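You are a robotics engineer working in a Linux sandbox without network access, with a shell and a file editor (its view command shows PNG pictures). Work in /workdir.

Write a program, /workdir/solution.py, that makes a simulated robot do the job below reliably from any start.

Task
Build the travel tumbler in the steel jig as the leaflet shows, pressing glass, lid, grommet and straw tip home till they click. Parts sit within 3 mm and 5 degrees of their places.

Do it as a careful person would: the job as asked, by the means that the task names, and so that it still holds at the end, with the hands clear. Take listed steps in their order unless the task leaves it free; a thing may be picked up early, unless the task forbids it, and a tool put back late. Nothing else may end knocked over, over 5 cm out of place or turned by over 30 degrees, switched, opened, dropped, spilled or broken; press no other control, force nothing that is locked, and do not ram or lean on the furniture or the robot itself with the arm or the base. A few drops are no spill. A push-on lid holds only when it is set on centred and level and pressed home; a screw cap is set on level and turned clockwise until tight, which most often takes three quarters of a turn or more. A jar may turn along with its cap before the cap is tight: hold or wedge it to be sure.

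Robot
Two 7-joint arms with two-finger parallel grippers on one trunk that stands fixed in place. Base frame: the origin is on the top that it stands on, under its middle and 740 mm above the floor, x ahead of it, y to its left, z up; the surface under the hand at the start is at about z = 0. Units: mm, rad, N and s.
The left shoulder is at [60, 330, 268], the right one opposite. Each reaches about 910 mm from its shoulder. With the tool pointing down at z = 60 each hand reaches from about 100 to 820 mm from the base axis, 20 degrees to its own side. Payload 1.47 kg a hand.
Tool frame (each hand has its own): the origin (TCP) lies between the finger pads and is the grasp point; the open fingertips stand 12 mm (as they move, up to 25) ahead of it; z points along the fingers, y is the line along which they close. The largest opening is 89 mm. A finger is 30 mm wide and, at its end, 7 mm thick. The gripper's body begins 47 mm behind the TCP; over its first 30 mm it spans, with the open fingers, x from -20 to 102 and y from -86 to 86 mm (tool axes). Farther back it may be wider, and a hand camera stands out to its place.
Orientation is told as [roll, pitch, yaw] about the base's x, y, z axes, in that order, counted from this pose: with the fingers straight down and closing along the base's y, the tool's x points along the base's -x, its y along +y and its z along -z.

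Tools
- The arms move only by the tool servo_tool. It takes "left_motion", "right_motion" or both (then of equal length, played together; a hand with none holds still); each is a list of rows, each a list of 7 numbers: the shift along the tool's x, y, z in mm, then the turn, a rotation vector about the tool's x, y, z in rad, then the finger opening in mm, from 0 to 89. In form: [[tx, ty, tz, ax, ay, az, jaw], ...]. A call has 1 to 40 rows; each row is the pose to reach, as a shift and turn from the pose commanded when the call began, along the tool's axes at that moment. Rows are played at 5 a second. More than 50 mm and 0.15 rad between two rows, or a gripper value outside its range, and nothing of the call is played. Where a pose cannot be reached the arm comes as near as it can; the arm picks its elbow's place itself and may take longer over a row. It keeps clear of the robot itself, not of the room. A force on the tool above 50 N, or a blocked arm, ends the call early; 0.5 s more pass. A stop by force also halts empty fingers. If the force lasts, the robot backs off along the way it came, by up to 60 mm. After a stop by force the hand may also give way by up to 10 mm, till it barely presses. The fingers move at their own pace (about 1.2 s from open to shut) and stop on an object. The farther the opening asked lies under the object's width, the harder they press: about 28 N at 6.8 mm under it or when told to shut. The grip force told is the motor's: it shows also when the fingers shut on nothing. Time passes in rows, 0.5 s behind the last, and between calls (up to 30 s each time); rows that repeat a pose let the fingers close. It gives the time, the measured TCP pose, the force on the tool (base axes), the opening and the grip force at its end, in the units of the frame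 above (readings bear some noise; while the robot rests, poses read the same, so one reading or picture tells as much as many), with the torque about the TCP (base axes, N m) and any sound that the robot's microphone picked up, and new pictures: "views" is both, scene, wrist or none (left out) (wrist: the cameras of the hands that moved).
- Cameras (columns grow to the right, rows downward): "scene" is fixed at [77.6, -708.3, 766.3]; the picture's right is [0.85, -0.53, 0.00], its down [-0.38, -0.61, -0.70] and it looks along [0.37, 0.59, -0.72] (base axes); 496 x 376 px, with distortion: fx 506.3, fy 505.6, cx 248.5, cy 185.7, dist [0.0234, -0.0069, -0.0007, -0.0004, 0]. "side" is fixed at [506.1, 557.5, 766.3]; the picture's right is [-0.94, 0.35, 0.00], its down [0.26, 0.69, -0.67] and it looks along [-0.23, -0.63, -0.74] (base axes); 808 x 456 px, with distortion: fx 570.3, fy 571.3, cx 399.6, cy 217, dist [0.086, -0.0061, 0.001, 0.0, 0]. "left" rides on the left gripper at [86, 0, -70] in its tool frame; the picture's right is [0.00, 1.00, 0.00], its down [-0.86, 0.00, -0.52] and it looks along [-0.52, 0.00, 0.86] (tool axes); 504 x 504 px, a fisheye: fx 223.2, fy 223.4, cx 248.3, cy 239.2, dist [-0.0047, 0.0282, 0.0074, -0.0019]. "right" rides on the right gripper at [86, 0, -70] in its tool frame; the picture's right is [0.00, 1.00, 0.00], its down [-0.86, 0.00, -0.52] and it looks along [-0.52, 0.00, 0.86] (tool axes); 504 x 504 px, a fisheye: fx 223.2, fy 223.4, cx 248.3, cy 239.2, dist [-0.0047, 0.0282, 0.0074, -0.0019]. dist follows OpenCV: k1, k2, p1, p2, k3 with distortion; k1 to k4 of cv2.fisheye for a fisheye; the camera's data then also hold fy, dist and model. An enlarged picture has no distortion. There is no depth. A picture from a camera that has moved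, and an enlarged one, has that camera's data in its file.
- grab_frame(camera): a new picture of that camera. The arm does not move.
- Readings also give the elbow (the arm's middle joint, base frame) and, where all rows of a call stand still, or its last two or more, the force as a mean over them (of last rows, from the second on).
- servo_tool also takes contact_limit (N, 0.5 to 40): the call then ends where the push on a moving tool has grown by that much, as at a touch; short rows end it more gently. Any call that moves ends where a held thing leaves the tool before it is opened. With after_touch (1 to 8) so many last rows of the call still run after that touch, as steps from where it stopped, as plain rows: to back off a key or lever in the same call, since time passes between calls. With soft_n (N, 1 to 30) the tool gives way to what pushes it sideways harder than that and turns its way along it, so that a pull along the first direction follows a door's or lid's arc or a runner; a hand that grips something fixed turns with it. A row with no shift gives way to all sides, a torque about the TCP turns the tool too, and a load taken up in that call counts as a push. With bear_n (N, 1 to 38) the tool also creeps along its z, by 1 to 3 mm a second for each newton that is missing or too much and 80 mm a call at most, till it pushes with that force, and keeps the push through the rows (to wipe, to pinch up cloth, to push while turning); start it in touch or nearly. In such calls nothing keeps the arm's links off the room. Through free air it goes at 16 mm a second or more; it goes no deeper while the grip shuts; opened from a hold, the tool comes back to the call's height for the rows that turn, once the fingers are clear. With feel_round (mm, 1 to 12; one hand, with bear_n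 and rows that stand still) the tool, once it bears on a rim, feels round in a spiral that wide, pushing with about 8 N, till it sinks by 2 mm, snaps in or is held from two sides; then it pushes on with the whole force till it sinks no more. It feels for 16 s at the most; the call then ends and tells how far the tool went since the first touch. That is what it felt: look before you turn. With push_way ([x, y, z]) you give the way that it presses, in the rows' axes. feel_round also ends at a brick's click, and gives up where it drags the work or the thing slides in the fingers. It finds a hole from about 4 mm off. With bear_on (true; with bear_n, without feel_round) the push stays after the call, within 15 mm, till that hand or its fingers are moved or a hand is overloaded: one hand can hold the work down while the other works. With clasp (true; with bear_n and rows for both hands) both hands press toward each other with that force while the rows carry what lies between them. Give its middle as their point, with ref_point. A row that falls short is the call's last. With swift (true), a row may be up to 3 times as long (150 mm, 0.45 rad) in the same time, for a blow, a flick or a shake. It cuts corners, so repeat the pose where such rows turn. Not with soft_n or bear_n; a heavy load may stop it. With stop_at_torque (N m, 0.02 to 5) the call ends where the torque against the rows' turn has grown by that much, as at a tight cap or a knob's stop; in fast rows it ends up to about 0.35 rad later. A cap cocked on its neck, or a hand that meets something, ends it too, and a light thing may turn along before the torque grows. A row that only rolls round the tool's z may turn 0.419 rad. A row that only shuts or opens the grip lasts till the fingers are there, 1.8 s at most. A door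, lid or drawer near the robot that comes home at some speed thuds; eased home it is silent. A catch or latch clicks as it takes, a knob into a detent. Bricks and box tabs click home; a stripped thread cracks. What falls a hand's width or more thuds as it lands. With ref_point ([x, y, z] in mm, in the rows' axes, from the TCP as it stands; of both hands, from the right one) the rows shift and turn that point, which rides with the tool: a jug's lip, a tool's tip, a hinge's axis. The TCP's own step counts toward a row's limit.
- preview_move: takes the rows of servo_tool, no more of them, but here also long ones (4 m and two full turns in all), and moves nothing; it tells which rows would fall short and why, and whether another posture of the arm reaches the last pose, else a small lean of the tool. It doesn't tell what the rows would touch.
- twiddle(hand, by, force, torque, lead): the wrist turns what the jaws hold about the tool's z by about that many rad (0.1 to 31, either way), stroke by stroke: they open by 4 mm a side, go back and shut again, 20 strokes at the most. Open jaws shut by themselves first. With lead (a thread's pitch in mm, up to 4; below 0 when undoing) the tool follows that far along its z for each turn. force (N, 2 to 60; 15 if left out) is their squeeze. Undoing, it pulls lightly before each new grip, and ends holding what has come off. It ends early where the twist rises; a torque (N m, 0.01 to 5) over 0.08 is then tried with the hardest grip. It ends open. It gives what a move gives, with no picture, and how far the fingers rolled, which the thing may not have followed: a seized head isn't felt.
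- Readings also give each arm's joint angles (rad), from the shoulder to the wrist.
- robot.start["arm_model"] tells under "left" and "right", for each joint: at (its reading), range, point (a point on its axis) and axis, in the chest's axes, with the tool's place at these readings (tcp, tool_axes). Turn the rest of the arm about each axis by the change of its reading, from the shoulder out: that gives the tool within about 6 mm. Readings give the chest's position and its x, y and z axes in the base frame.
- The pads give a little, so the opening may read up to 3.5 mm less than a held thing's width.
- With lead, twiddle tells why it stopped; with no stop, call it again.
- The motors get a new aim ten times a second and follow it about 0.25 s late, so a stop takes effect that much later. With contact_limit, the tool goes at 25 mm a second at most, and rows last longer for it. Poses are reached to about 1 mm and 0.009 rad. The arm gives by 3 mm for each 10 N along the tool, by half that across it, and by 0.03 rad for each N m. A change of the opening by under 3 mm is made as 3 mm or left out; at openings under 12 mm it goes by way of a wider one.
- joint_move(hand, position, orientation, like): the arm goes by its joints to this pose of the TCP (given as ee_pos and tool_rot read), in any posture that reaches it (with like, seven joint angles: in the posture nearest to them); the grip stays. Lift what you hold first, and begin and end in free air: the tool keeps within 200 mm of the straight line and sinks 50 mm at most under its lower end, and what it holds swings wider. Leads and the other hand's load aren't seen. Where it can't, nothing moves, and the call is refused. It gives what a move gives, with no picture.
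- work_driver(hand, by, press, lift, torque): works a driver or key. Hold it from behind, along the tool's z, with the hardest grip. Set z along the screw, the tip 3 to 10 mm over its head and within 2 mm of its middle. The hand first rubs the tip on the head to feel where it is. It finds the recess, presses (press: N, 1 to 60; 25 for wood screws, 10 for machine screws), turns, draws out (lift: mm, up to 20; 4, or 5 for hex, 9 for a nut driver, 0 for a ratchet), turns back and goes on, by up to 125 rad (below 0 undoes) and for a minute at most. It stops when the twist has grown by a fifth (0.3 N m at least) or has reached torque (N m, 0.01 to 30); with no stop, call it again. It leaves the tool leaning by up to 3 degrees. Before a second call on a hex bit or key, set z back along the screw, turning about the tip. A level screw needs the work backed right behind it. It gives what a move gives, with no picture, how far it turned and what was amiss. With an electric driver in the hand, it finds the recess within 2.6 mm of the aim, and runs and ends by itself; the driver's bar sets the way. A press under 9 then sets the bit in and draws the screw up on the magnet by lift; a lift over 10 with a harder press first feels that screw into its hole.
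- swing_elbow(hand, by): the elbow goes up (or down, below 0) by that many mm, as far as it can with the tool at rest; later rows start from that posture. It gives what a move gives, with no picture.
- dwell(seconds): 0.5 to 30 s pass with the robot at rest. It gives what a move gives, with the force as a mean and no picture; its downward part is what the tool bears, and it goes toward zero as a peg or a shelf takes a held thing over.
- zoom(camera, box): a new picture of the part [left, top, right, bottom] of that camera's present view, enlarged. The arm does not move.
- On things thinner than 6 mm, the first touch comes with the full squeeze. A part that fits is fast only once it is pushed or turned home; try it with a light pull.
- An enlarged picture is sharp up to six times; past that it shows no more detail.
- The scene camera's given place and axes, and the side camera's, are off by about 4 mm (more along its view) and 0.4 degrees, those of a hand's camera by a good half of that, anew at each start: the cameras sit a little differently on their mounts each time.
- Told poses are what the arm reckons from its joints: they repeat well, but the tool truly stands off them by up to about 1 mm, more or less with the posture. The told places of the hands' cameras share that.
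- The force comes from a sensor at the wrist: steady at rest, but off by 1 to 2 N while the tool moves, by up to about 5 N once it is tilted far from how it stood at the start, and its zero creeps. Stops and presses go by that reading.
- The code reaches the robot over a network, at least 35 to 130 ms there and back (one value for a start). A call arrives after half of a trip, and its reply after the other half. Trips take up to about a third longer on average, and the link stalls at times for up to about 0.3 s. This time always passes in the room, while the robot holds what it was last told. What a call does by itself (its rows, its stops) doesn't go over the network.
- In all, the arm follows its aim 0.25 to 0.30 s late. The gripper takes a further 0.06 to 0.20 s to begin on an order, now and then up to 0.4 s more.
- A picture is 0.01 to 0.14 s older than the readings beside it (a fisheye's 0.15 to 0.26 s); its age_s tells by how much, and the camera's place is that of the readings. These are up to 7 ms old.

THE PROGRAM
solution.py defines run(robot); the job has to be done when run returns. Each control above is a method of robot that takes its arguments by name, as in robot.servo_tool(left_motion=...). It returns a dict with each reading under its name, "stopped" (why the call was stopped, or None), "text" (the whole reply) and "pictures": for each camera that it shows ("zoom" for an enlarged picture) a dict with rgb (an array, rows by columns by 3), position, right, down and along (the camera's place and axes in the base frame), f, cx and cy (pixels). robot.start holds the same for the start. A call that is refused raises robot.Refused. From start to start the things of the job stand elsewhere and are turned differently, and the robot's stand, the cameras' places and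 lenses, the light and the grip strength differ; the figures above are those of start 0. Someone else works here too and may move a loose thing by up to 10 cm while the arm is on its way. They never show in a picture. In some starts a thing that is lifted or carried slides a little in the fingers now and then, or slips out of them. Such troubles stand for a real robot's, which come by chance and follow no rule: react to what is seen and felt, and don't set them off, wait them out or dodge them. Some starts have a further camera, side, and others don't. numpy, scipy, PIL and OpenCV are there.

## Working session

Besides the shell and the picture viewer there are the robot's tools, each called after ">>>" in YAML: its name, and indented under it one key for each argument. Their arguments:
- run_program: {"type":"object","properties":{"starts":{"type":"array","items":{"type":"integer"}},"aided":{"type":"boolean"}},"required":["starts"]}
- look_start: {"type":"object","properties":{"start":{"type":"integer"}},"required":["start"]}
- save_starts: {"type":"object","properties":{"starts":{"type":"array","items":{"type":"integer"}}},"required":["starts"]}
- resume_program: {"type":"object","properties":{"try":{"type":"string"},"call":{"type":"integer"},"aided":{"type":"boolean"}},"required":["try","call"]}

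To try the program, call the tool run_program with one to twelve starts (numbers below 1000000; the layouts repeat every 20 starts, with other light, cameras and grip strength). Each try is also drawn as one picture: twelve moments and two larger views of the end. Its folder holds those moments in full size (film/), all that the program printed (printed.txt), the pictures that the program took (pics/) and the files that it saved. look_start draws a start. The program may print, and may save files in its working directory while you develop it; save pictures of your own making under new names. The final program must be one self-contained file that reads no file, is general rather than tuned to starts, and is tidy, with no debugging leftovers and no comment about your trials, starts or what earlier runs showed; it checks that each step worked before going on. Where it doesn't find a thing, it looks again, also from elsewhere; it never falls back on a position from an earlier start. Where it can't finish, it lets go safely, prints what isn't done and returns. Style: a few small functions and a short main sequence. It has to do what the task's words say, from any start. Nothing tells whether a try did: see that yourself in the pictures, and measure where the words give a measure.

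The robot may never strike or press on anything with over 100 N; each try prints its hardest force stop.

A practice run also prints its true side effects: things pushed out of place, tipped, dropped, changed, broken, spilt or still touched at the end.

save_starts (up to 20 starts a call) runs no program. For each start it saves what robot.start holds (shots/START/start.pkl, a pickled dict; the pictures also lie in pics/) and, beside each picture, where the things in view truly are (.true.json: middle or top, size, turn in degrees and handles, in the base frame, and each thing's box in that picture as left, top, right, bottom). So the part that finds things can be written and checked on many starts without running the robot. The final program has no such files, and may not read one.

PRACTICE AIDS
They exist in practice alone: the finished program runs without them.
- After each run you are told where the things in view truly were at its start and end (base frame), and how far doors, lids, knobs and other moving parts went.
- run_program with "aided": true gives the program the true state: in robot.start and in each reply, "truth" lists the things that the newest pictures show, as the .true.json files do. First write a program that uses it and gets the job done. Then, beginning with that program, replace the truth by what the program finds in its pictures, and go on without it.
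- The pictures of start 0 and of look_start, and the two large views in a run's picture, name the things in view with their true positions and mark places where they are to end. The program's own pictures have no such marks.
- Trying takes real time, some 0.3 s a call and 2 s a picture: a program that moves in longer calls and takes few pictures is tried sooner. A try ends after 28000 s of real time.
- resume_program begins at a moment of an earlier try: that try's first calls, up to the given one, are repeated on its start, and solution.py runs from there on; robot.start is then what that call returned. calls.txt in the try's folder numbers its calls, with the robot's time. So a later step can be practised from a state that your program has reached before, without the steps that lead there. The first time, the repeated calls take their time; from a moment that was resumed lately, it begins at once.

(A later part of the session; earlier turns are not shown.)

```bash
cd /workdir; ls; ls dev runs; wc -l dev/*.py; cat dev/build.sh
```

```text
dev
pics
runs
shots
solution.py
start0
tmp
dev:
base.py
build.sh
col.py
finder.py
job.py
last.sh
mont.py
motion.py
p1.py
p2.py
p3.py
p4.py
p5.py
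p6.py
p7.py
p8.py
seg.sh
side.py
t2.py
t_find.py
t_fit.py
tail.py
tl.py
top.py
vision.py

runs:
002_start2
003_start5
004_start5
005_start5
006_start1
007_start1
008_start1
009_start2
010_start1
011_start1
012_start1
013_start0
013_start1
013_start2
013_start3
013_start4
013_start5
013_start6
013_start7
013_start8
013_start9
014_start10
014_start14
014_start17
014_start18
014_start21
014_start23
014_start24
014_start29
015_start2
   68 dev/base.py
   26 dev/col.py
  129 dev/finder.py
  380 dev/job.py
   14 dev/mont.py
  181 dev/motion.py
   25 dev/p1.py
   22 dev/p2.py
   47 dev/p3.py
   58 dev/p4.py
   50 dev/p5.py
   62 dev/p6.py
   47 dev/p7.py
   25 dev/p8.py
   17 dev/side.py
   13 dev/t2.py
   15 dev/t_find.py
   25 dev/t_fit.py
   78 dev/tail.py
   27 dev/tl.py
   29 dev/top.py
  300 dev/vision.py
 1638 total
cd /workdir; cat dev/vision.py dev/finder.py dev/motion.py dev/job.py > solution.py
[ "$1" = final ] || cat dev/tail.py >> solution.py
python -c "import solution"; rm -rf __pycache__
```

```bash
cd /workdir; cat dev/vision.py
```

```text
"""Builds the travel tumbler in its steel jig, part by part, as the leaflet shows.

Each part is found in the hand cameras' pictures, measured by fitting its outline to the edges
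of an enlarged picture, measured again in the fingers, and then set down by touch.
Lengths are in mm, angles in rad, forces in N; places are in the robot's base frame.
"""
from dataclasses import dataclass
from functools import lru_cache
from itertools import product

import cv2
import numpy as np
from scipy.optimize import least_squares
from scipy.spatial.transform import Rotation

UP = np.array([0.0, 0.0, 1.0])
EYE = np.eye(3)
YAWS = np.arange(24) * np.pi / 12
TRAY_FLOOR = 5.0
LOOP_OFFSET = 38.8      # from the carry ring's middle to the middle of its loop
RING_PINCH = 24.2       # from the carry ring's middle to the middle between the fingers that hold its wall
LEAFLET_WIDTH, LEAFLET_HEIGHT, LEAFLET_LEAN = 440.0, 270.0, 0.33
MAST = np.array([[x, y, 700.0] for x in (-60, 60) for y in (-60, 60)])
FOUND = 0.55            # least score of a part that counts as found
SURE = 0.45             # least share of a part's edges that a picture has to confirm


@dataclass(frozen=True)
class Part:
    name: str
    colour: str
    outline: tuple           # (radius, height) corners of its section, counted from its foot
    top: tuple               # inner and outer radius of its top face
    seat: float = 0.0        # height of its foot in the finished tumbler
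    grip_width: float = 0.0
    grip_depth: float = 0.0  # how far the fingertips reach down over its top
    push_gap: float = 0.0    # opening with which the fingertips stand on its top
    click: bool = False
    soft: bool = False
    loop: tuple = ()         # section of a loop on its side

    @property
    def height(self):
        return max(z for _, z in self.outline)

    @property
    def radius(self):
        return max(r for r, _ in self.outline)


JIG = Part("jig", "steel", ((0, 0), (54.8, 0), (54.8, 22), (32.3, 22), (30.3, 20), (30.3, 12), (0, 12)), (32.3, 54.8))
HOLDER = Part("straw holder", "tray", ((0, 0), (13, 0), (13, 25), (0, 25)), (0, 13))
BOOT = Part("boot", "teal",
            ((0, 0), (27, 0), (29.45, 2.5), (29.45, 28), (28.2, 28), (26.9, 26.6), (26.9, 4), (0, 4)), (26.9, 29.45),
            seat=12, grip_width=58.9, grip_depth=13, push_gap=50, soft=True)
GLASS = Part("glass", "clear",
             ((0, 0), (24, 0), (26.5, 2.5), (26.5, 58), (24.25, 58), (24.25, 130), (22.35, 130), (22.35, 4), (0, 4)),
             (22.35, 24.25), seat=16, grip_width=48.5, grip_depth=32, push_gap=30, click=True)
BAND = Part("cork band", "cork", ((25.9, 0), (28.45, 0), (28.45, 42), (25.9, 42), (24.8, 41), (24.8, 1)), (24.8, 28.45),
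            seat=74, grip_width=56.9, grip_depth=22, push_gap=51.5)
RING = Part("carry ring", "orange", ((25.9, 0), (28.45, 0), (28.45, 12), (25.9, 12), (24.8, 11), (24.8, 1)), (24.8, 28.45),
            seat=116, grip_width=8.5, grip_depth=5.5, push_gap=51.5,
            loop=((9.5, 0), (12.7, 0), (12.7, 12), (9.5, 12), (8.5, 11), (8.5, 1)))
LID = Part("lid", "black",
           ((8.45, 0), (20, 0), (22, 2), (22, 9), (27.45, 9), (27.45, 26), (26.5, 27), (9.5, 27), (8.45, 26)), (9.5, 26.5),
           seat=137, grip_width=54.9, grip_depth=13, click=True)
GROMMET = Part("grommet", "white",
               ((4.55, 0), (7, 0), (8.2, 1.2), (8.2, 10), (12.45, 10), (12.45, 19), (6.4, 19), (4.55, 17)), (4.55, 12.45),
               seat=154, grip_width=24.9, grip_depth=7.5, click=True, soft=True)
STRAW = Part("straw", "bore", ((0, 0), (4, 0), (4, 194.5), (3.3, 195), (0, 195)), (0, 3.3),
             seat=20, grip_width=8, grip_depth=28)
TIP = Part("straw tip", "teal", ((4.2, 0), (7.5, 0), (7.5, 11), (4.5, 32), (2.95, 32), (2.95, 12), (4.2, 12)), (2.95, 6),
           seat=203, grip_width=15, grip_depth=27, click=True)
STEPS = (BOOT, GLASS, BAND, RING, LID, GROMMET, STRAW, TIP)
HOSTS = dict(zip(STEPS, (JIG, BOOT, GLASS, GLASS, GLASS, LID, GROMMET, STRAW)))     # whose top each part meets first


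def turn(rotation_vector):
    return Rotation.from_rotvec(rotation_vector).as_matrix()


def unit(v):
    return v / np.maximum(np.linalg.norm(v, axis=-1, keepdims=True), 1e-9)


def circle(n):
    a = (np.arange(n) + 0.5) * 2 * np.pi / n
    return np.stack([np.cos(a), np.sin(a), 0 * a], 1)


@lru_cache
def section_mask(outline):
    """The inside of a section, in tenths of a millimetre, a little short of its edges."""
    corners = (np.array(outline) * 10 + [0, 2]).round().astype(np.int32)
    solid = cv2.fillPoly(np.zeros(corners.max(0)[::-1] + 4, np.uint8), [corners], 1)
    return cv2.erode(solid, np.ones((5, 5), np.uint8)) > 0


@dataclass(frozen=True)
class Body:
    """A part at a place: the middle of its foot, and its axes (z along it, x toward a loop)."""
    part: Part
    foot: np.ndarray
    axes: np.ndarray
    match: float = 0.0      # share of its edges that a picture confirmed

    def at(self, height):
        return self.foot + height * self.axes[:, 2]

    @property
    def top(self):
        return self.at(self.part.height)

    @property
    def tilt(self):
        return np.arccos(np.clip(unit(self.axes[:, 2])[2], -1, 1))

    def moved(self, rotation, shift):
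        return Body(self.part, rotation @ self.foot + shift, rotation @ self.axes, self.match)

    def sections(self):
        yield np.array(self.part.outline, float), self.foot
        if self.part.loop:
            yield np.array(self.part.loop, float), self.foot + LOOP_OFFSET * self.axes[:, 0]

    def hull(self, margin=0.0):
        """Points on circles round its foot and its top."""
        return np.vstack([foot + (circle(12) * (outline[:, 0].max() + margin) + z * UP) @ self.axes.T
                          for outline, foot in self.sections() for z in (-margin, self.part.height + margin)])

    def contains(self, points):
        inside = np.zeros(points.shape[:-1], bool)
        for outline, foot in self.sections():
            solid = section_mask(tuple(map(tuple, outline)))
            q = (points - foot) @ np.linalg.inv(self.axes).T
            r = np.clip(np.hypot(q[..., 0], q[..., 1]) * 10 + 0.5, 0, solid.shape[1] - 1).astype(int)
            inside |= solid[np.clip(q[..., 2] * 10 + 2.5, 0, solid.shape[0] - 1).astype(int), r]
        return inside

    def edges(self, eye, hiders=()):
        """Points and directions of the rims and flanks that can be seen from eye."""
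        points, ways = [], []
        for outline, foot in self.sections():
            e = np.linalg.solve(self.axes, eye - foot)
            for (r0, z0), (r1, z1) in zip(outline, np.roll(outline, -1, 0)):
                if r0 > 0:
                    ring = circle(int(np.clip(3 * r0, 32, 80)))
                    points.append(foot + (ring * r0 + z0 * UP) @ self.axes.T)
                    ways.append(np.cross(UP, ring) @ self.axes.T)
                if z1 - z0 > 7:
                    cosine = (r0 + (r1 - r0) * (e[2] - z0) / (z1 - z0)) / max(np.hypot(e[0], e[1]), 1e-6)
                    for side in (-1, 1) if abs(cosine) < 1 else ():
                        a = np.arctan2(e[1], e[0]) + side * np.arccos(cosine)
                        ends = np.array([[r * np.cos(a), r * np.sin(a), z] for r, z in ((r0, z0), (r1, z1))])
                        line = np.linspace(*ends, int(np.clip((z1 - z0) / 2, 8, 30)))[1:-1]
                        points.append(foot + line @ self.axes.T)
                        ways.append(np.tile(self.axes @ unit(ends[1] - ends[0]), (len(line), 1)))
        points, ways = np.vstack(points), np.vstack(ways)
        steps = np.r_[0.5, 1.0, np.arange(1.5, 40, 1.2), np.arange(40, 200, 2.5)]
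        rays = points[:, None] + steps[:, None] * unit(eye - points)[:, None]
        near = steps < np.linalg.norm(eye - points, axis=1, keepdims=True) - 25
        hidden = np.any([(thing.contains(rays) & near).any(1) for thing in (self, *hiders)], 0)
        return points[~hidden], ways[~hidden]


def standing(part, x, y, z, heading=0.0):
    return Body(part, np.array([x, y, z], float), turn(heading * UP))


class View:
    """A picture with its camera; fix is the correction (shift, turn) of the camera's told place."""

    def __init__(self, picture, fix=np.zeros(6), white=np.ones(3)):
        told = np.stack([picture["right"], picture["down"], picture["along"]], 1)
        self.eye = picture["position"] + told @ fix[:3]
        self.axes = told @ turn(fix[3:])
        self.focal = np.array([picture["f"], picture.get("fy", picture["f"])])
        self.middle = np.array([picture["cx"], picture["cy"]])
        self.fisheye = picture["dist"] if picture.get("model") == "fisheye" else None
        self.rgb = (picture["rgb"] / white).astype(np.float32)
        self.told = np.array(picture["position"]), told

    def pixels(self, points):
        q = (points - self.eye) @ self.axes
        if self.fisheye is None:
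            return q[..., :2] / np.maximum(q[..., 2:], 1) * self.focal + self.middle
        r = np.maximum(np.linalg.norm(q[..., :2], axis=-1, keepdims=True), 1e-9)
        a = np.arctan2(r, q[..., 2:])
        bent = a * (1 + sum(k * np.minimum(a, 1.3) ** (2 * i + 2) for i, k in enumerate(self.fisheye)))
        return q[..., :2] / r * bent * self.focal + self.middle

    def shows(self, uv):
        size = np.array(self.rgb.shape[1::-1])
        within = ((uv > 3) & (uv < size - 4)).all(-1)
        if self.fisheye is not None:
            within &= np.linalg.norm(uv - self.middle, axis=-1) < 0.48 * size[0]
        return within


def sample(image, uv):
    uv = np.asarray(uv, np.float32)
    return cv2.remap(image, uv[..., 0], uv[..., 1], cv2.INTER_LINEAR, borderMode=cv2.BORDER_REPLICATE)


def gradients(rgb, blur, seen=slice(None)):
    """Products xx, xy, yy of the colour gradients, in units of the picture's grain."""
    tone = cv2.GaussianBlur(np.sqrt(rgb + 8), (0, 0), blur)
    gx, gy = cv2.Sobel(tone, -1, 1, 0), cv2.Sobel(tone, -1, 0, 1)
    tensor = np.stack([(gx * gx).sum(2), (gx * gy).sum(2), (gy * gy).sum(2)], -1)
    return tensor / (np.median((tensor[..., 0] + tensor[..., 2])[seen]) + 0.02 / blur ** 2)


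def edge_strength(tensor, normal):
    """How clearly an edge runs across the normal, from 0 to 1."""
    xx, xy, yy = tensor[..., 0], tensor[..., 1], tensor[..., 2]
    nx, ny = normal[..., 0], normal[..., 1]
    across = np.sqrt(np.maximum((xx - yy) * (nx * nx - ny * ny) + 4 * xy * nx * ny, 0))
    return across / (across + 4)


def edge_terms(view, body, pivot, hiders):
    """Pixels of a body's edges, their normals, and how they move as it shifts and turns about pivot."""
    points, ways = body.edges(view.eye, hiders)
    shown = view.shows(view.pixels(points))
    points, ways = points[shown], ways[shown]
    uv = view.pixels(points)
    along = unit(view.pixels(points + 0.1 * ways) - uv)
    motions = [e + 0 * points for e in EYE] + [np.cross(e, points - pivot) for e in EYE]
    slopes = np.stack([(view.pixels(points + 0.01 * m) - uv) / 0.01 for m in motions], -1)
    return uv, along[:, ::-1] * [1, -1], slopes


def nudged(body, pivot, change):
    rotation = turn(change[3:])
    return body.moved(rotation, pivot - rotation @ pivot + change[:3])


def fit(view, guess, pivot, doubt, frame=EYE, hiders=()):
    """Fits a body to a picture's edges.

    doubt: how far the guess may be off (one sigma), as shifts along and turns about the frame's axes.
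    """
    basis = np.kron(np.eye(2), frame) * doubt
    scale = view.focal[0] / np.linalg.norm(pivot - view.eye)
    state = np.zeros(6)

    def terms():
        change = basis @ state
        uv, normal, slopes = edge_terms(view, nudged(guess, pivot, change), pivot + change[:3], hiders)
        return uv, normal, slopes @ basis

    for step, reach in ((1.0, None), (0.35, 1.4)):
        uv, normal, slopes = terms()
        if len(uv) < 20:
            return Body(guess.part, guess.foot, guess.axes)
        tensor = gradients(view.rgb, max(0.55 * step * scale, 1.0))
        state += best_on_grid(tensor, uv, normal, slopes / scale, scale, step, reach, state)
    tensor = gradients(view.rgb, max(0.1 * scale, 1.0))
    for width in (0.8, 0.6, 0.45, 0.35, 0.35):
        uv, normal, slopes = terms()
        if len(uv) < 20:
            return Body(guess.part, guess.foot, guess.axes)
        offset, strength = nearest_edges(tensor, uv, normal, max(width * scale, 1.5))
        rows = np.einsum("ni,nij->nj", normal, slopes) / scale
        weight = strength ** 2 / (1 + (offset / (0.5 * width * scale)) ** 2) * 60 / len(uv) / 0.12 ** 2
        state += np.linalg.solve(rows.T @ (rows * weight[:, None]) + np.eye(6),
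                                 rows.T @ (weight * offset / scale) - state)
    body = nudged(guess, pivot, basis @ state)
    confirmed = (strength > 0.42) & (np.abs(offset) < max(0.25 * scale, 1.0))
    return Body(body.part, body.foot, body.axes, confirmed.mean())


def best_on_grid(tensor, uv, normal, slopes, scale, step, reach, state):
    """The change of state, tried on a grid, that lays the most edge points on edges."""
    keep = slice(None, None, len(uv) // 150 + 1)
    uv, normal, slopes = uv[keep], normal[keep], slopes[keep]
    seen = np.einsum("ni,nij->nj", normal, slopes)
    effects, ways = np.linalg.eigh(seen.T @ seen / len(seen))
    ticks = []
    for effect in np.sqrt(np.maximum(effects, 1e-12)) * 1.4:
        n = min(int(min(2.5 * effect, reach or np.inf) / step), 12)
        ticks.append(np.arange(-n, n + 1) * step / effect)
    trials = np.stack(np.meshgrid(*ticks), -1).reshape(-1, 6) @ ways.T
    cost = ((trials + state) ** 2).sum(1)
    trials = trials[np.argsort(cost)[:20000]]
    spots = uv + np.einsum("nij,kj->kni", slopes, trials) * scale
    score = edge_strength(sample(tensor, spots), normal).mean(1)
    return trials[np.argmax(score - 0.004 * ((trials + state) ** 2).sum(1))]


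def nearest_edges(tensor, uv, normal, width):
    """For each point, how far along its normal the best nearby edge lies, and that edge's strength."""
    ticks = np.linspace(-1.5 * width, 1.5 * width, 25)
    profile = edge_strength(sample(tensor, uv[:, None] + ticks[:, None] * normal[:, None]), normal[:, None])
    before, here, after = profile[:, :-2], profile[:, 1:-1], profile[:, 2:]
    peaks = here * ((here >= before) & (here > after))
    best = np.arange(len(uv)), np.argmax(peaks * np.exp(-0.5 * (ticks[1:-1] / width) ** 2), 1)
    curve = np.maximum(2 * here[best] - before[best] - after[best], 1e-6)
    between = np.clip((after[best] - before[best]) / (2 * curve), -0.5, 0.5)
    return ticks[1:-1][best[1]] + between * (ticks[1] - ticks[0]), peaks[best]
```

```bash
cd /workdir; cat dev/finder.py dev/motion.py
```

```text
def likeness(rgb, colour):
    """How much each pixel of a plan looks like a colour, from 0 to 1."""
    tone = np.log(cv2.GaussianBlur(rgb, (0, 0), 0.7) + 4)
    red, blue, light = tone[..., 0] - tone[..., 1], tone[..., 2] - tone[..., 1], tone.mean(2)

    def over(value, limit, soft=0.05):
        return np.clip(0.5 + (value - limit) / (2 * soft), 0, 1)

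    if colour == "teal":
        return over(-red, 0.48, 0.12) * over(blue, -0.16)
    if colour == "tray":
        return over(red, 0.35, 0.1) * over(blue, -0.17)
    if colour == "cork":
        return over(red, 0.14) * over(-red, -0.48) * over(-blue, 0.14)
    if colour == "orange":
        return over(red, 0.48) * over(-blue, 0.22, 0.08)
    if colour in ("clear", "bore"):
        size, depth = (5, 0.1) if colour == "clear" else (11, 0.6)
        return over(cv2.morphologyEx(light, cv2.MORPH_BLACKHAT, np.ones((size, size))), depth, 0.8 * depth)
    grey = over(red, -0.13) * over(-red, -0.25) * over(blue, -0.13)
    usual = np.median(light[light > 2.5])
    return grey * (over(usual - light, -0.3, 0.2) if colour == "black" else over(light - usual, 0.1, 0.15))


class Plan:
    """A grid on the bench, onto which views are laid at any height."""

    def __init__(self, middle, half_x, half_y, step):
        self.step = step
        grid = np.mgrid[-half_x:half_x:step, -half_y:half_y:step, 0:1][..., 0]
        self.points = (np.moveaxis(grid, 0, -1) + middle * [1, 1, 0]).astype(np.float32)

    def lay(self, view, z):
        uv = view.pixels(self.points + z * UP)
        return sample(cv2.GaussianBlur(view.rgb, (0, 0), 0.6), uv), view.shows(uv)

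    def round_mean(self, image, inner, outer, wave=np.ones_like):
        """The mean over a ring about each point, weighted by a wave of twice the angle."""
        size = int(outer / self.step) + 2
        x, y = np.mgrid[-size:size + 1, -size:size + 1]
        r = np.hypot(x, y)
        ring = np.clip(r - inner / self.step + 0.5, 0, 1) * np.clip(outer / self.step - r + 0.5, 0, 1)
        return cv2.filter2D(image.astype(np.float32), -1, ring / ring.sum() * wave(2 * np.arctan2(y, x)))

    def edges(self, view, z):
        """Edge strength at a height, times the cosine and the sine of twice the edge's direction."""
        rgb, seen = self.lay(view, z)
        tensor = gradients(rgb, 0.8, seen if seen.any() else ~seen)
        field = np.array([tensor[..., 2] - tensor[..., 0], 2 * tensor[..., 1]])
        size = np.linalg.norm(field, axis=0) + 1e-6
        return field / (size + 4 * np.sqrt(size))

    def colour(self, view, colour, z):
        rgb, seen = self.lay(view, z)
        return likeness(rgb, colour) * seen

    def face_score(self, view, colour, z, inner, outer):
        """How well a ring of a colour, with other colours round it, shows about each point."""
        shade = self.colour(view, colour, z)
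        return self.round_mean(shade, inner, outer) - 0.7 * self.round_mean(shade, outer + 3, outer + 10)

    def rim_score(self, view, z, *radii):
        field = self.edges(view, z)
        return np.mean([self.round_mean(field[0], r - 0.8, r + 0.8, np.cos)
                        + self.round_mean(field[1], r - 0.8, r + 0.8, np.sin) for r in radii], 0)

    def rod_score(self, view, z):
        """How well flanks that run away from the camera's foot point show near each point."""
        field, away = self.edges(view, z), 2 * bearing(np.moveaxis(self.points - view.eye, -1, 0))
        return self.round_mean(-field[0] * np.cos(away) - field[1] * np.sin(away), 0, 6)

    def score(self, view, part):
        """How much a view speaks for the part standing at each point, from 0 to about 1."""
        top = part.height + TRAY_FLOOR * (part is not JIG)
        if part is TIP:
            return np.mean([self.face_score(view, part.colour, z, 0, 6) for z in (12, 22, 32)], 0)
        face = self.face_score(view, part.colour, top, *part.top)
        if part is GLASS:
            return face + self.face_score(view, part.colour, TRAY_FLOOR + 58, 24.25, 26.5)
        if part is STRAW:
            rod = np.mean([self.rod_score(view, z) for z in range(50, 200, 35)], 0)
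            return 0.4 * cv2.dilate(face, np.ones((7, 7))) + rod
        return 0.6 * (face + self.rim_score(view, top, *part.top))

    def likeliest(self, views, part):
        """The best place for a part, and its score."""
        seen = [self.lay(view, part.height)[1] for view in views]
        scores = [cv2.dilate(self.score(view, part), np.ones((3, 3))) * shown for view, shown in zip(views, seen)]
        total = cv2.GaussianBlur(sum(np.sqrt(np.maximum(s, 0)) for s in scores) / np.maximum(sum(seen), 1.3), (0, 0), 1)
        best = np.unravel_index(np.argmax(total), total.shape)
        return self.points[best].astype(float), total[best] ** 2

    def share(self, views, colour):
        """How much of a colour the views that see each point show there."""
        seen = sum(self.lay(view, 0)[1] for view in views)
        return (sum(self.colour(view, colour, 0) for view in views) / np.maximum(seen, 1)).astype(np.float32)


def loop_heading(views, place):
    """Which way the loop of the carry ring at a place points."""
    plan, ways = Plan(place, 70, 70, 1.0), circle(180)
    score = sum(plan.round_mean(plan.colour(view, RING.colour, TRAY_FLOOR + RING.height), 8.5, 12.7) for view in views)
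    return bearing(ways[np.argmax(sample(score, 70 + LOOP_OFFSET * ways[None, :, 1::-1]))])


def find_trays(plan, views):
    """The middles of the two red trays, the left one first."""
    red = cv2.GaussianBlur(plan.share(views, "tray"), (0, 0), 70 / plan.step, borderType=cv2.BORDER_CONSTANT)
    middles = []
    for _ in range(2):
        middles.append(plan.points[np.unravel_index(np.argmax(red), red.shape)].astype(float))
        red[np.linalg.norm(plan.points - middles[-1], axis=-1) < 230] = 0
    return sorted(middles, key=lambda middle: -middle[1])


def find_leaflet(plan, views):
    """The two ends of the leaflet's front foot edge, the right one first, or None."""
    paper = cv2.morphologyEx(np.uint8(plan.share(views, "white") > 0.6), cv2.MORPH_CLOSE, np.ones((3, 3)))
    _, labels, sizes, _ = cv2.connectedComponentsWithStats(paper)
    if len(sizes) < 2 or sizes[1:, cv2.CC_STAT_AREA].max() * plan.step ** 2 < 15000:
        return None
    sheet = labels == 1 + np.argmax(sizes[1:, cv2.CC_STAT_AREA])
    columns = np.flatnonzero(sheet.any(0))
    front = plan.points[sheet.argmax(0)[columns], columns].astype(float)
    lines = [(front[i], unit(front[j] - front[i])) for i in range(0, len(front), 8) for j in range(i + 24, len(front), 8)]
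    on_edge = max((np.abs(np.cross(front - start, way)[:, 2]) < 5 for start, way in lines), key=np.sum)
    return front[on_edge][[0, -1]]


class Trouble(Exception):
    """A step did not work."""


class Slipped(Trouble):
    """The part has left the fingers."""


def wrapped(angle):
    return (angle + np.pi) % (2 * np.pi) - np.pi


def bearing(v):
    return np.arctan2(v[1], v[0])


def rotation_vector(rotation):
    return Rotation.from_matrix(rotation).as_rotvec()


def pointing_down(yaw, lean=0.0):
    return turn(yaw * UP) @ turn([0, lean, 0]) @ np.diag([-1.0, 1.0, -1.0])


def fingertips(gap):
    """How far the fingertips stand ahead of the grasp point."""
    return np.interp(gap, [0, 8, 25, 48, 58, 70, 89], [24.5, 25.2, 25.2, 23.3, 21.6, 18.6, 12.4])


@dataclass(frozen=True)
class Pose:
    place: np.ndarray
    axes: np.ndarray

    @property
    def yaw(self):
        return bearing(self.axes[:, 1]) - np.pi / 2

    def shifted(self, shift):
        return Pose(self.place + shift, self.axes)

    def at_height(self, z):
        return self.shifted((z - self.place[2]) * UP)

    def to_base(self, body):
        return body.moved(self.axes, self.place)

    def to_tool(self, body):
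        return body.moved(self.axes.T, -self.axes.T @ self.place)


@dataclass(frozen=True)
class Fingers:
    """The two fingers, as things that hide edges from the hand's camera."""
    pose: Pose
    gap: float

    def contains(self, points):
        x, y, z = np.moveaxis((points - self.pose.place) @ self.pose.axes, -1, 0)
        outside, back = np.abs(y) - self.gap / 2, fingertips(self.gap) - z
        return (np.abs(x) < 16.5) & (back > -1.5) & (outside > -1.2) & (outside < 9 + 0.35 * back)


class Link:
    """The robot, its newest readings, and how many joints were heard to click and not to come apart again."""

    def __init__(self, robot):
        self.robot, self.readings = robot, robot.start
        self.clicks = 0

    def servo(self, **order):
        self.readings = self.robot.servo_tool(**order)
        heard = " ".join(line for line in self.readings["text"].splitlines() if line.startswith("heard"))
        self.clicks += heard.count("snap") - heard.count("pop")
        return self.readings["stopped"]


class Hand:
    """One arm with its gripper and camera."""

    def __init__(self, link, name, side):
        self.link, self.name, self.side = link, name, side
        self.shoulder = np.array([60.0, 330.0 * side, 268.0])
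        self.easy_yaw = side * np.pi / 2
        self.aim, self.jaw = self.pose, 89.0
        self.held = None
        self.fix = np.zeros(6)
        self.first_picture, self.first_pose = link.readings["pictures"][name], self.pose
        housing = np.median(self.first_picture["rgb"][420:470, 170:330], axis=(0, 1))
        self.white = housing / housing.mean()

    def reading(self, what):
        return np.array(self.link.readings[f"{self.name}_{what}"], float)

    @property
    def pose(self):
        turned = Rotation.from_euler("xyz", self.reading("tool_rot")).as_matrix()
        return Pose(self.reading("ee_pos"), turned @ pointing_down(0))

    @property
    def force(self):
        return self.reading("ft_force")

    @property
    def gap(self):
        return float(self.reading("finger_gap"))

    def play(self, poses, **options):
        """Plays poses as rows; tells whether the hand touched something on its way."""
        back = self.aim.axes.T
        rows = [[*back @ (p.place - self.aim.place), *rotation_vector(back @ p.axes), self.jaw] for p in poses]
        stopped = self.link.servo(**{f"{self.name}_motion": np.array(rows).tolist()}, **options)
        pose, self.aim = self.pose, poses[-1]
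        if stopped or np.abs(self.force).max() < 3:
            unloaded = pose.place - self.force * [0.15, 0.15, 0.3] * bool(stopped)
            trust = 1 if stopped or np.linalg.norm(unloaded - self.aim.place) > 1.5 else 0.5
            astray = np.linalg.norm(rotation_vector(self.aim.axes.T @ pose.axes)) > 0.016
            self.aim = Pose(self.aim.place + trust * (unloaded - self.aim.place), pose.axes if astray else self.aim.axes)
        if stopped and self.held and "left the" in stopped:
            raise Slipped(f"the {self.held.part.name} slipped out of the fingers")
        return bool(stopped)

    def unwound(self, pose, twist=np.pi):
        """A pose's yaw, in the turn that is nearest to twist from the arm's own direction."""
        usual = bearing(pose.place - self.shoulder) + twist
        return usual + wrapped(pose.yaw - usual)

    def way(self, start, goal, shares):
        """Poses between two, turning the way round that the wrist's range allows."""
        yaws = self.unwound(start, np.pi + self.side * self.reading("joint angles")[6]), self.unwound(goal)
        tilts = [rotation_vector(pointing_down(p.yaw).T @ p.axes) for p in (start, goal)]
        return [Pose(start.place + s * (goal.place - start.place),
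                     pointing_down(yaws[0] + s * (yaws[1] - yaws[0])) @ turn(tilts[0] + s * (tilts[1] - tilts[0])))
                for s in shares]

    def move(self, goal, step=35.0, **options):
        """Goes straight to a pose; tells whether a touch stopped it."""
        coarse = self.way(self.aim, goal, np.linspace(0, 1, 9))
        swing = sum(np.linalg.norm(rotation_vector(a.axes.T @ b.axes)) for a, b in zip(coarse, coarse[1:]))
        n = int(max(np.linalg.norm(goal.place - self.aim.place) / step, swing / 0.13)) + 1
        poses = self.way(self.aim, goal, np.arange(1, n + 1) / n) + [goal]
        calls = np.array_split(poses, max(int(swing / 2.8), len(poses) // 40) + 1)
        return any(self.play(list(rows), **options) for rows in calls)

    def go(self, goal, step=35.0):
        if self.move(goal, step) or np.linalg.norm(self.pose.place - goal.place) > 8:
            raise Trouble(f"the {self.name} arm did not get where it was sent")

    def feel(self, goal, step=3.0, limit=3.0):
        return self.move(goal, step, contact_limit=limit)

    def nudge(self, shift):
        return self.play([self.aim.shifted(shift)] * 2)

    def set_jaw(self, opening):
        self.jaw = float(np.clip(opening, 0, 89))
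        self.play([self.aim] * 3)

    def camera(self):
        """The hand camera's data for the pose that the hand now has."""
        rotation = self.pose.axes @ self.first_pose.axes.T
        data = dict(self.first_picture)
        data.update({key: rotation @ data[key] for key in ("right", "down", "along")})
        data["position"] = self.pose.place + rotation @ (data["position"] - self.first_pose.place)
        return data

    def wide_view(self):
        return View(self.link.robot.grab_frame(camera=self.name)["pictures"][self.name], self.fix, self.white)

    def close_view(self, *points):
        """An enlarged picture that takes in the points."""
        wide = View(self.camera(), self.fix)
        uv = wide.pixels(np.vstack(points))
        low, high = uv.min(0), uv.max(0)
        size = np.array(wide.rgb.shape[1::-1])
        half = np.clip((high - low).max() / 2, size[0] / 12, size[0] / 3)
        middle = np.clip((low + high) / 2, half, size - half)
        box = np.r_[middle - half, middle + half].astype(int).tolist()
        return View(self.link.robot.zoom(camera=self.name, box=box)["pictures"]["zoom"], self.fix, self.white)
```

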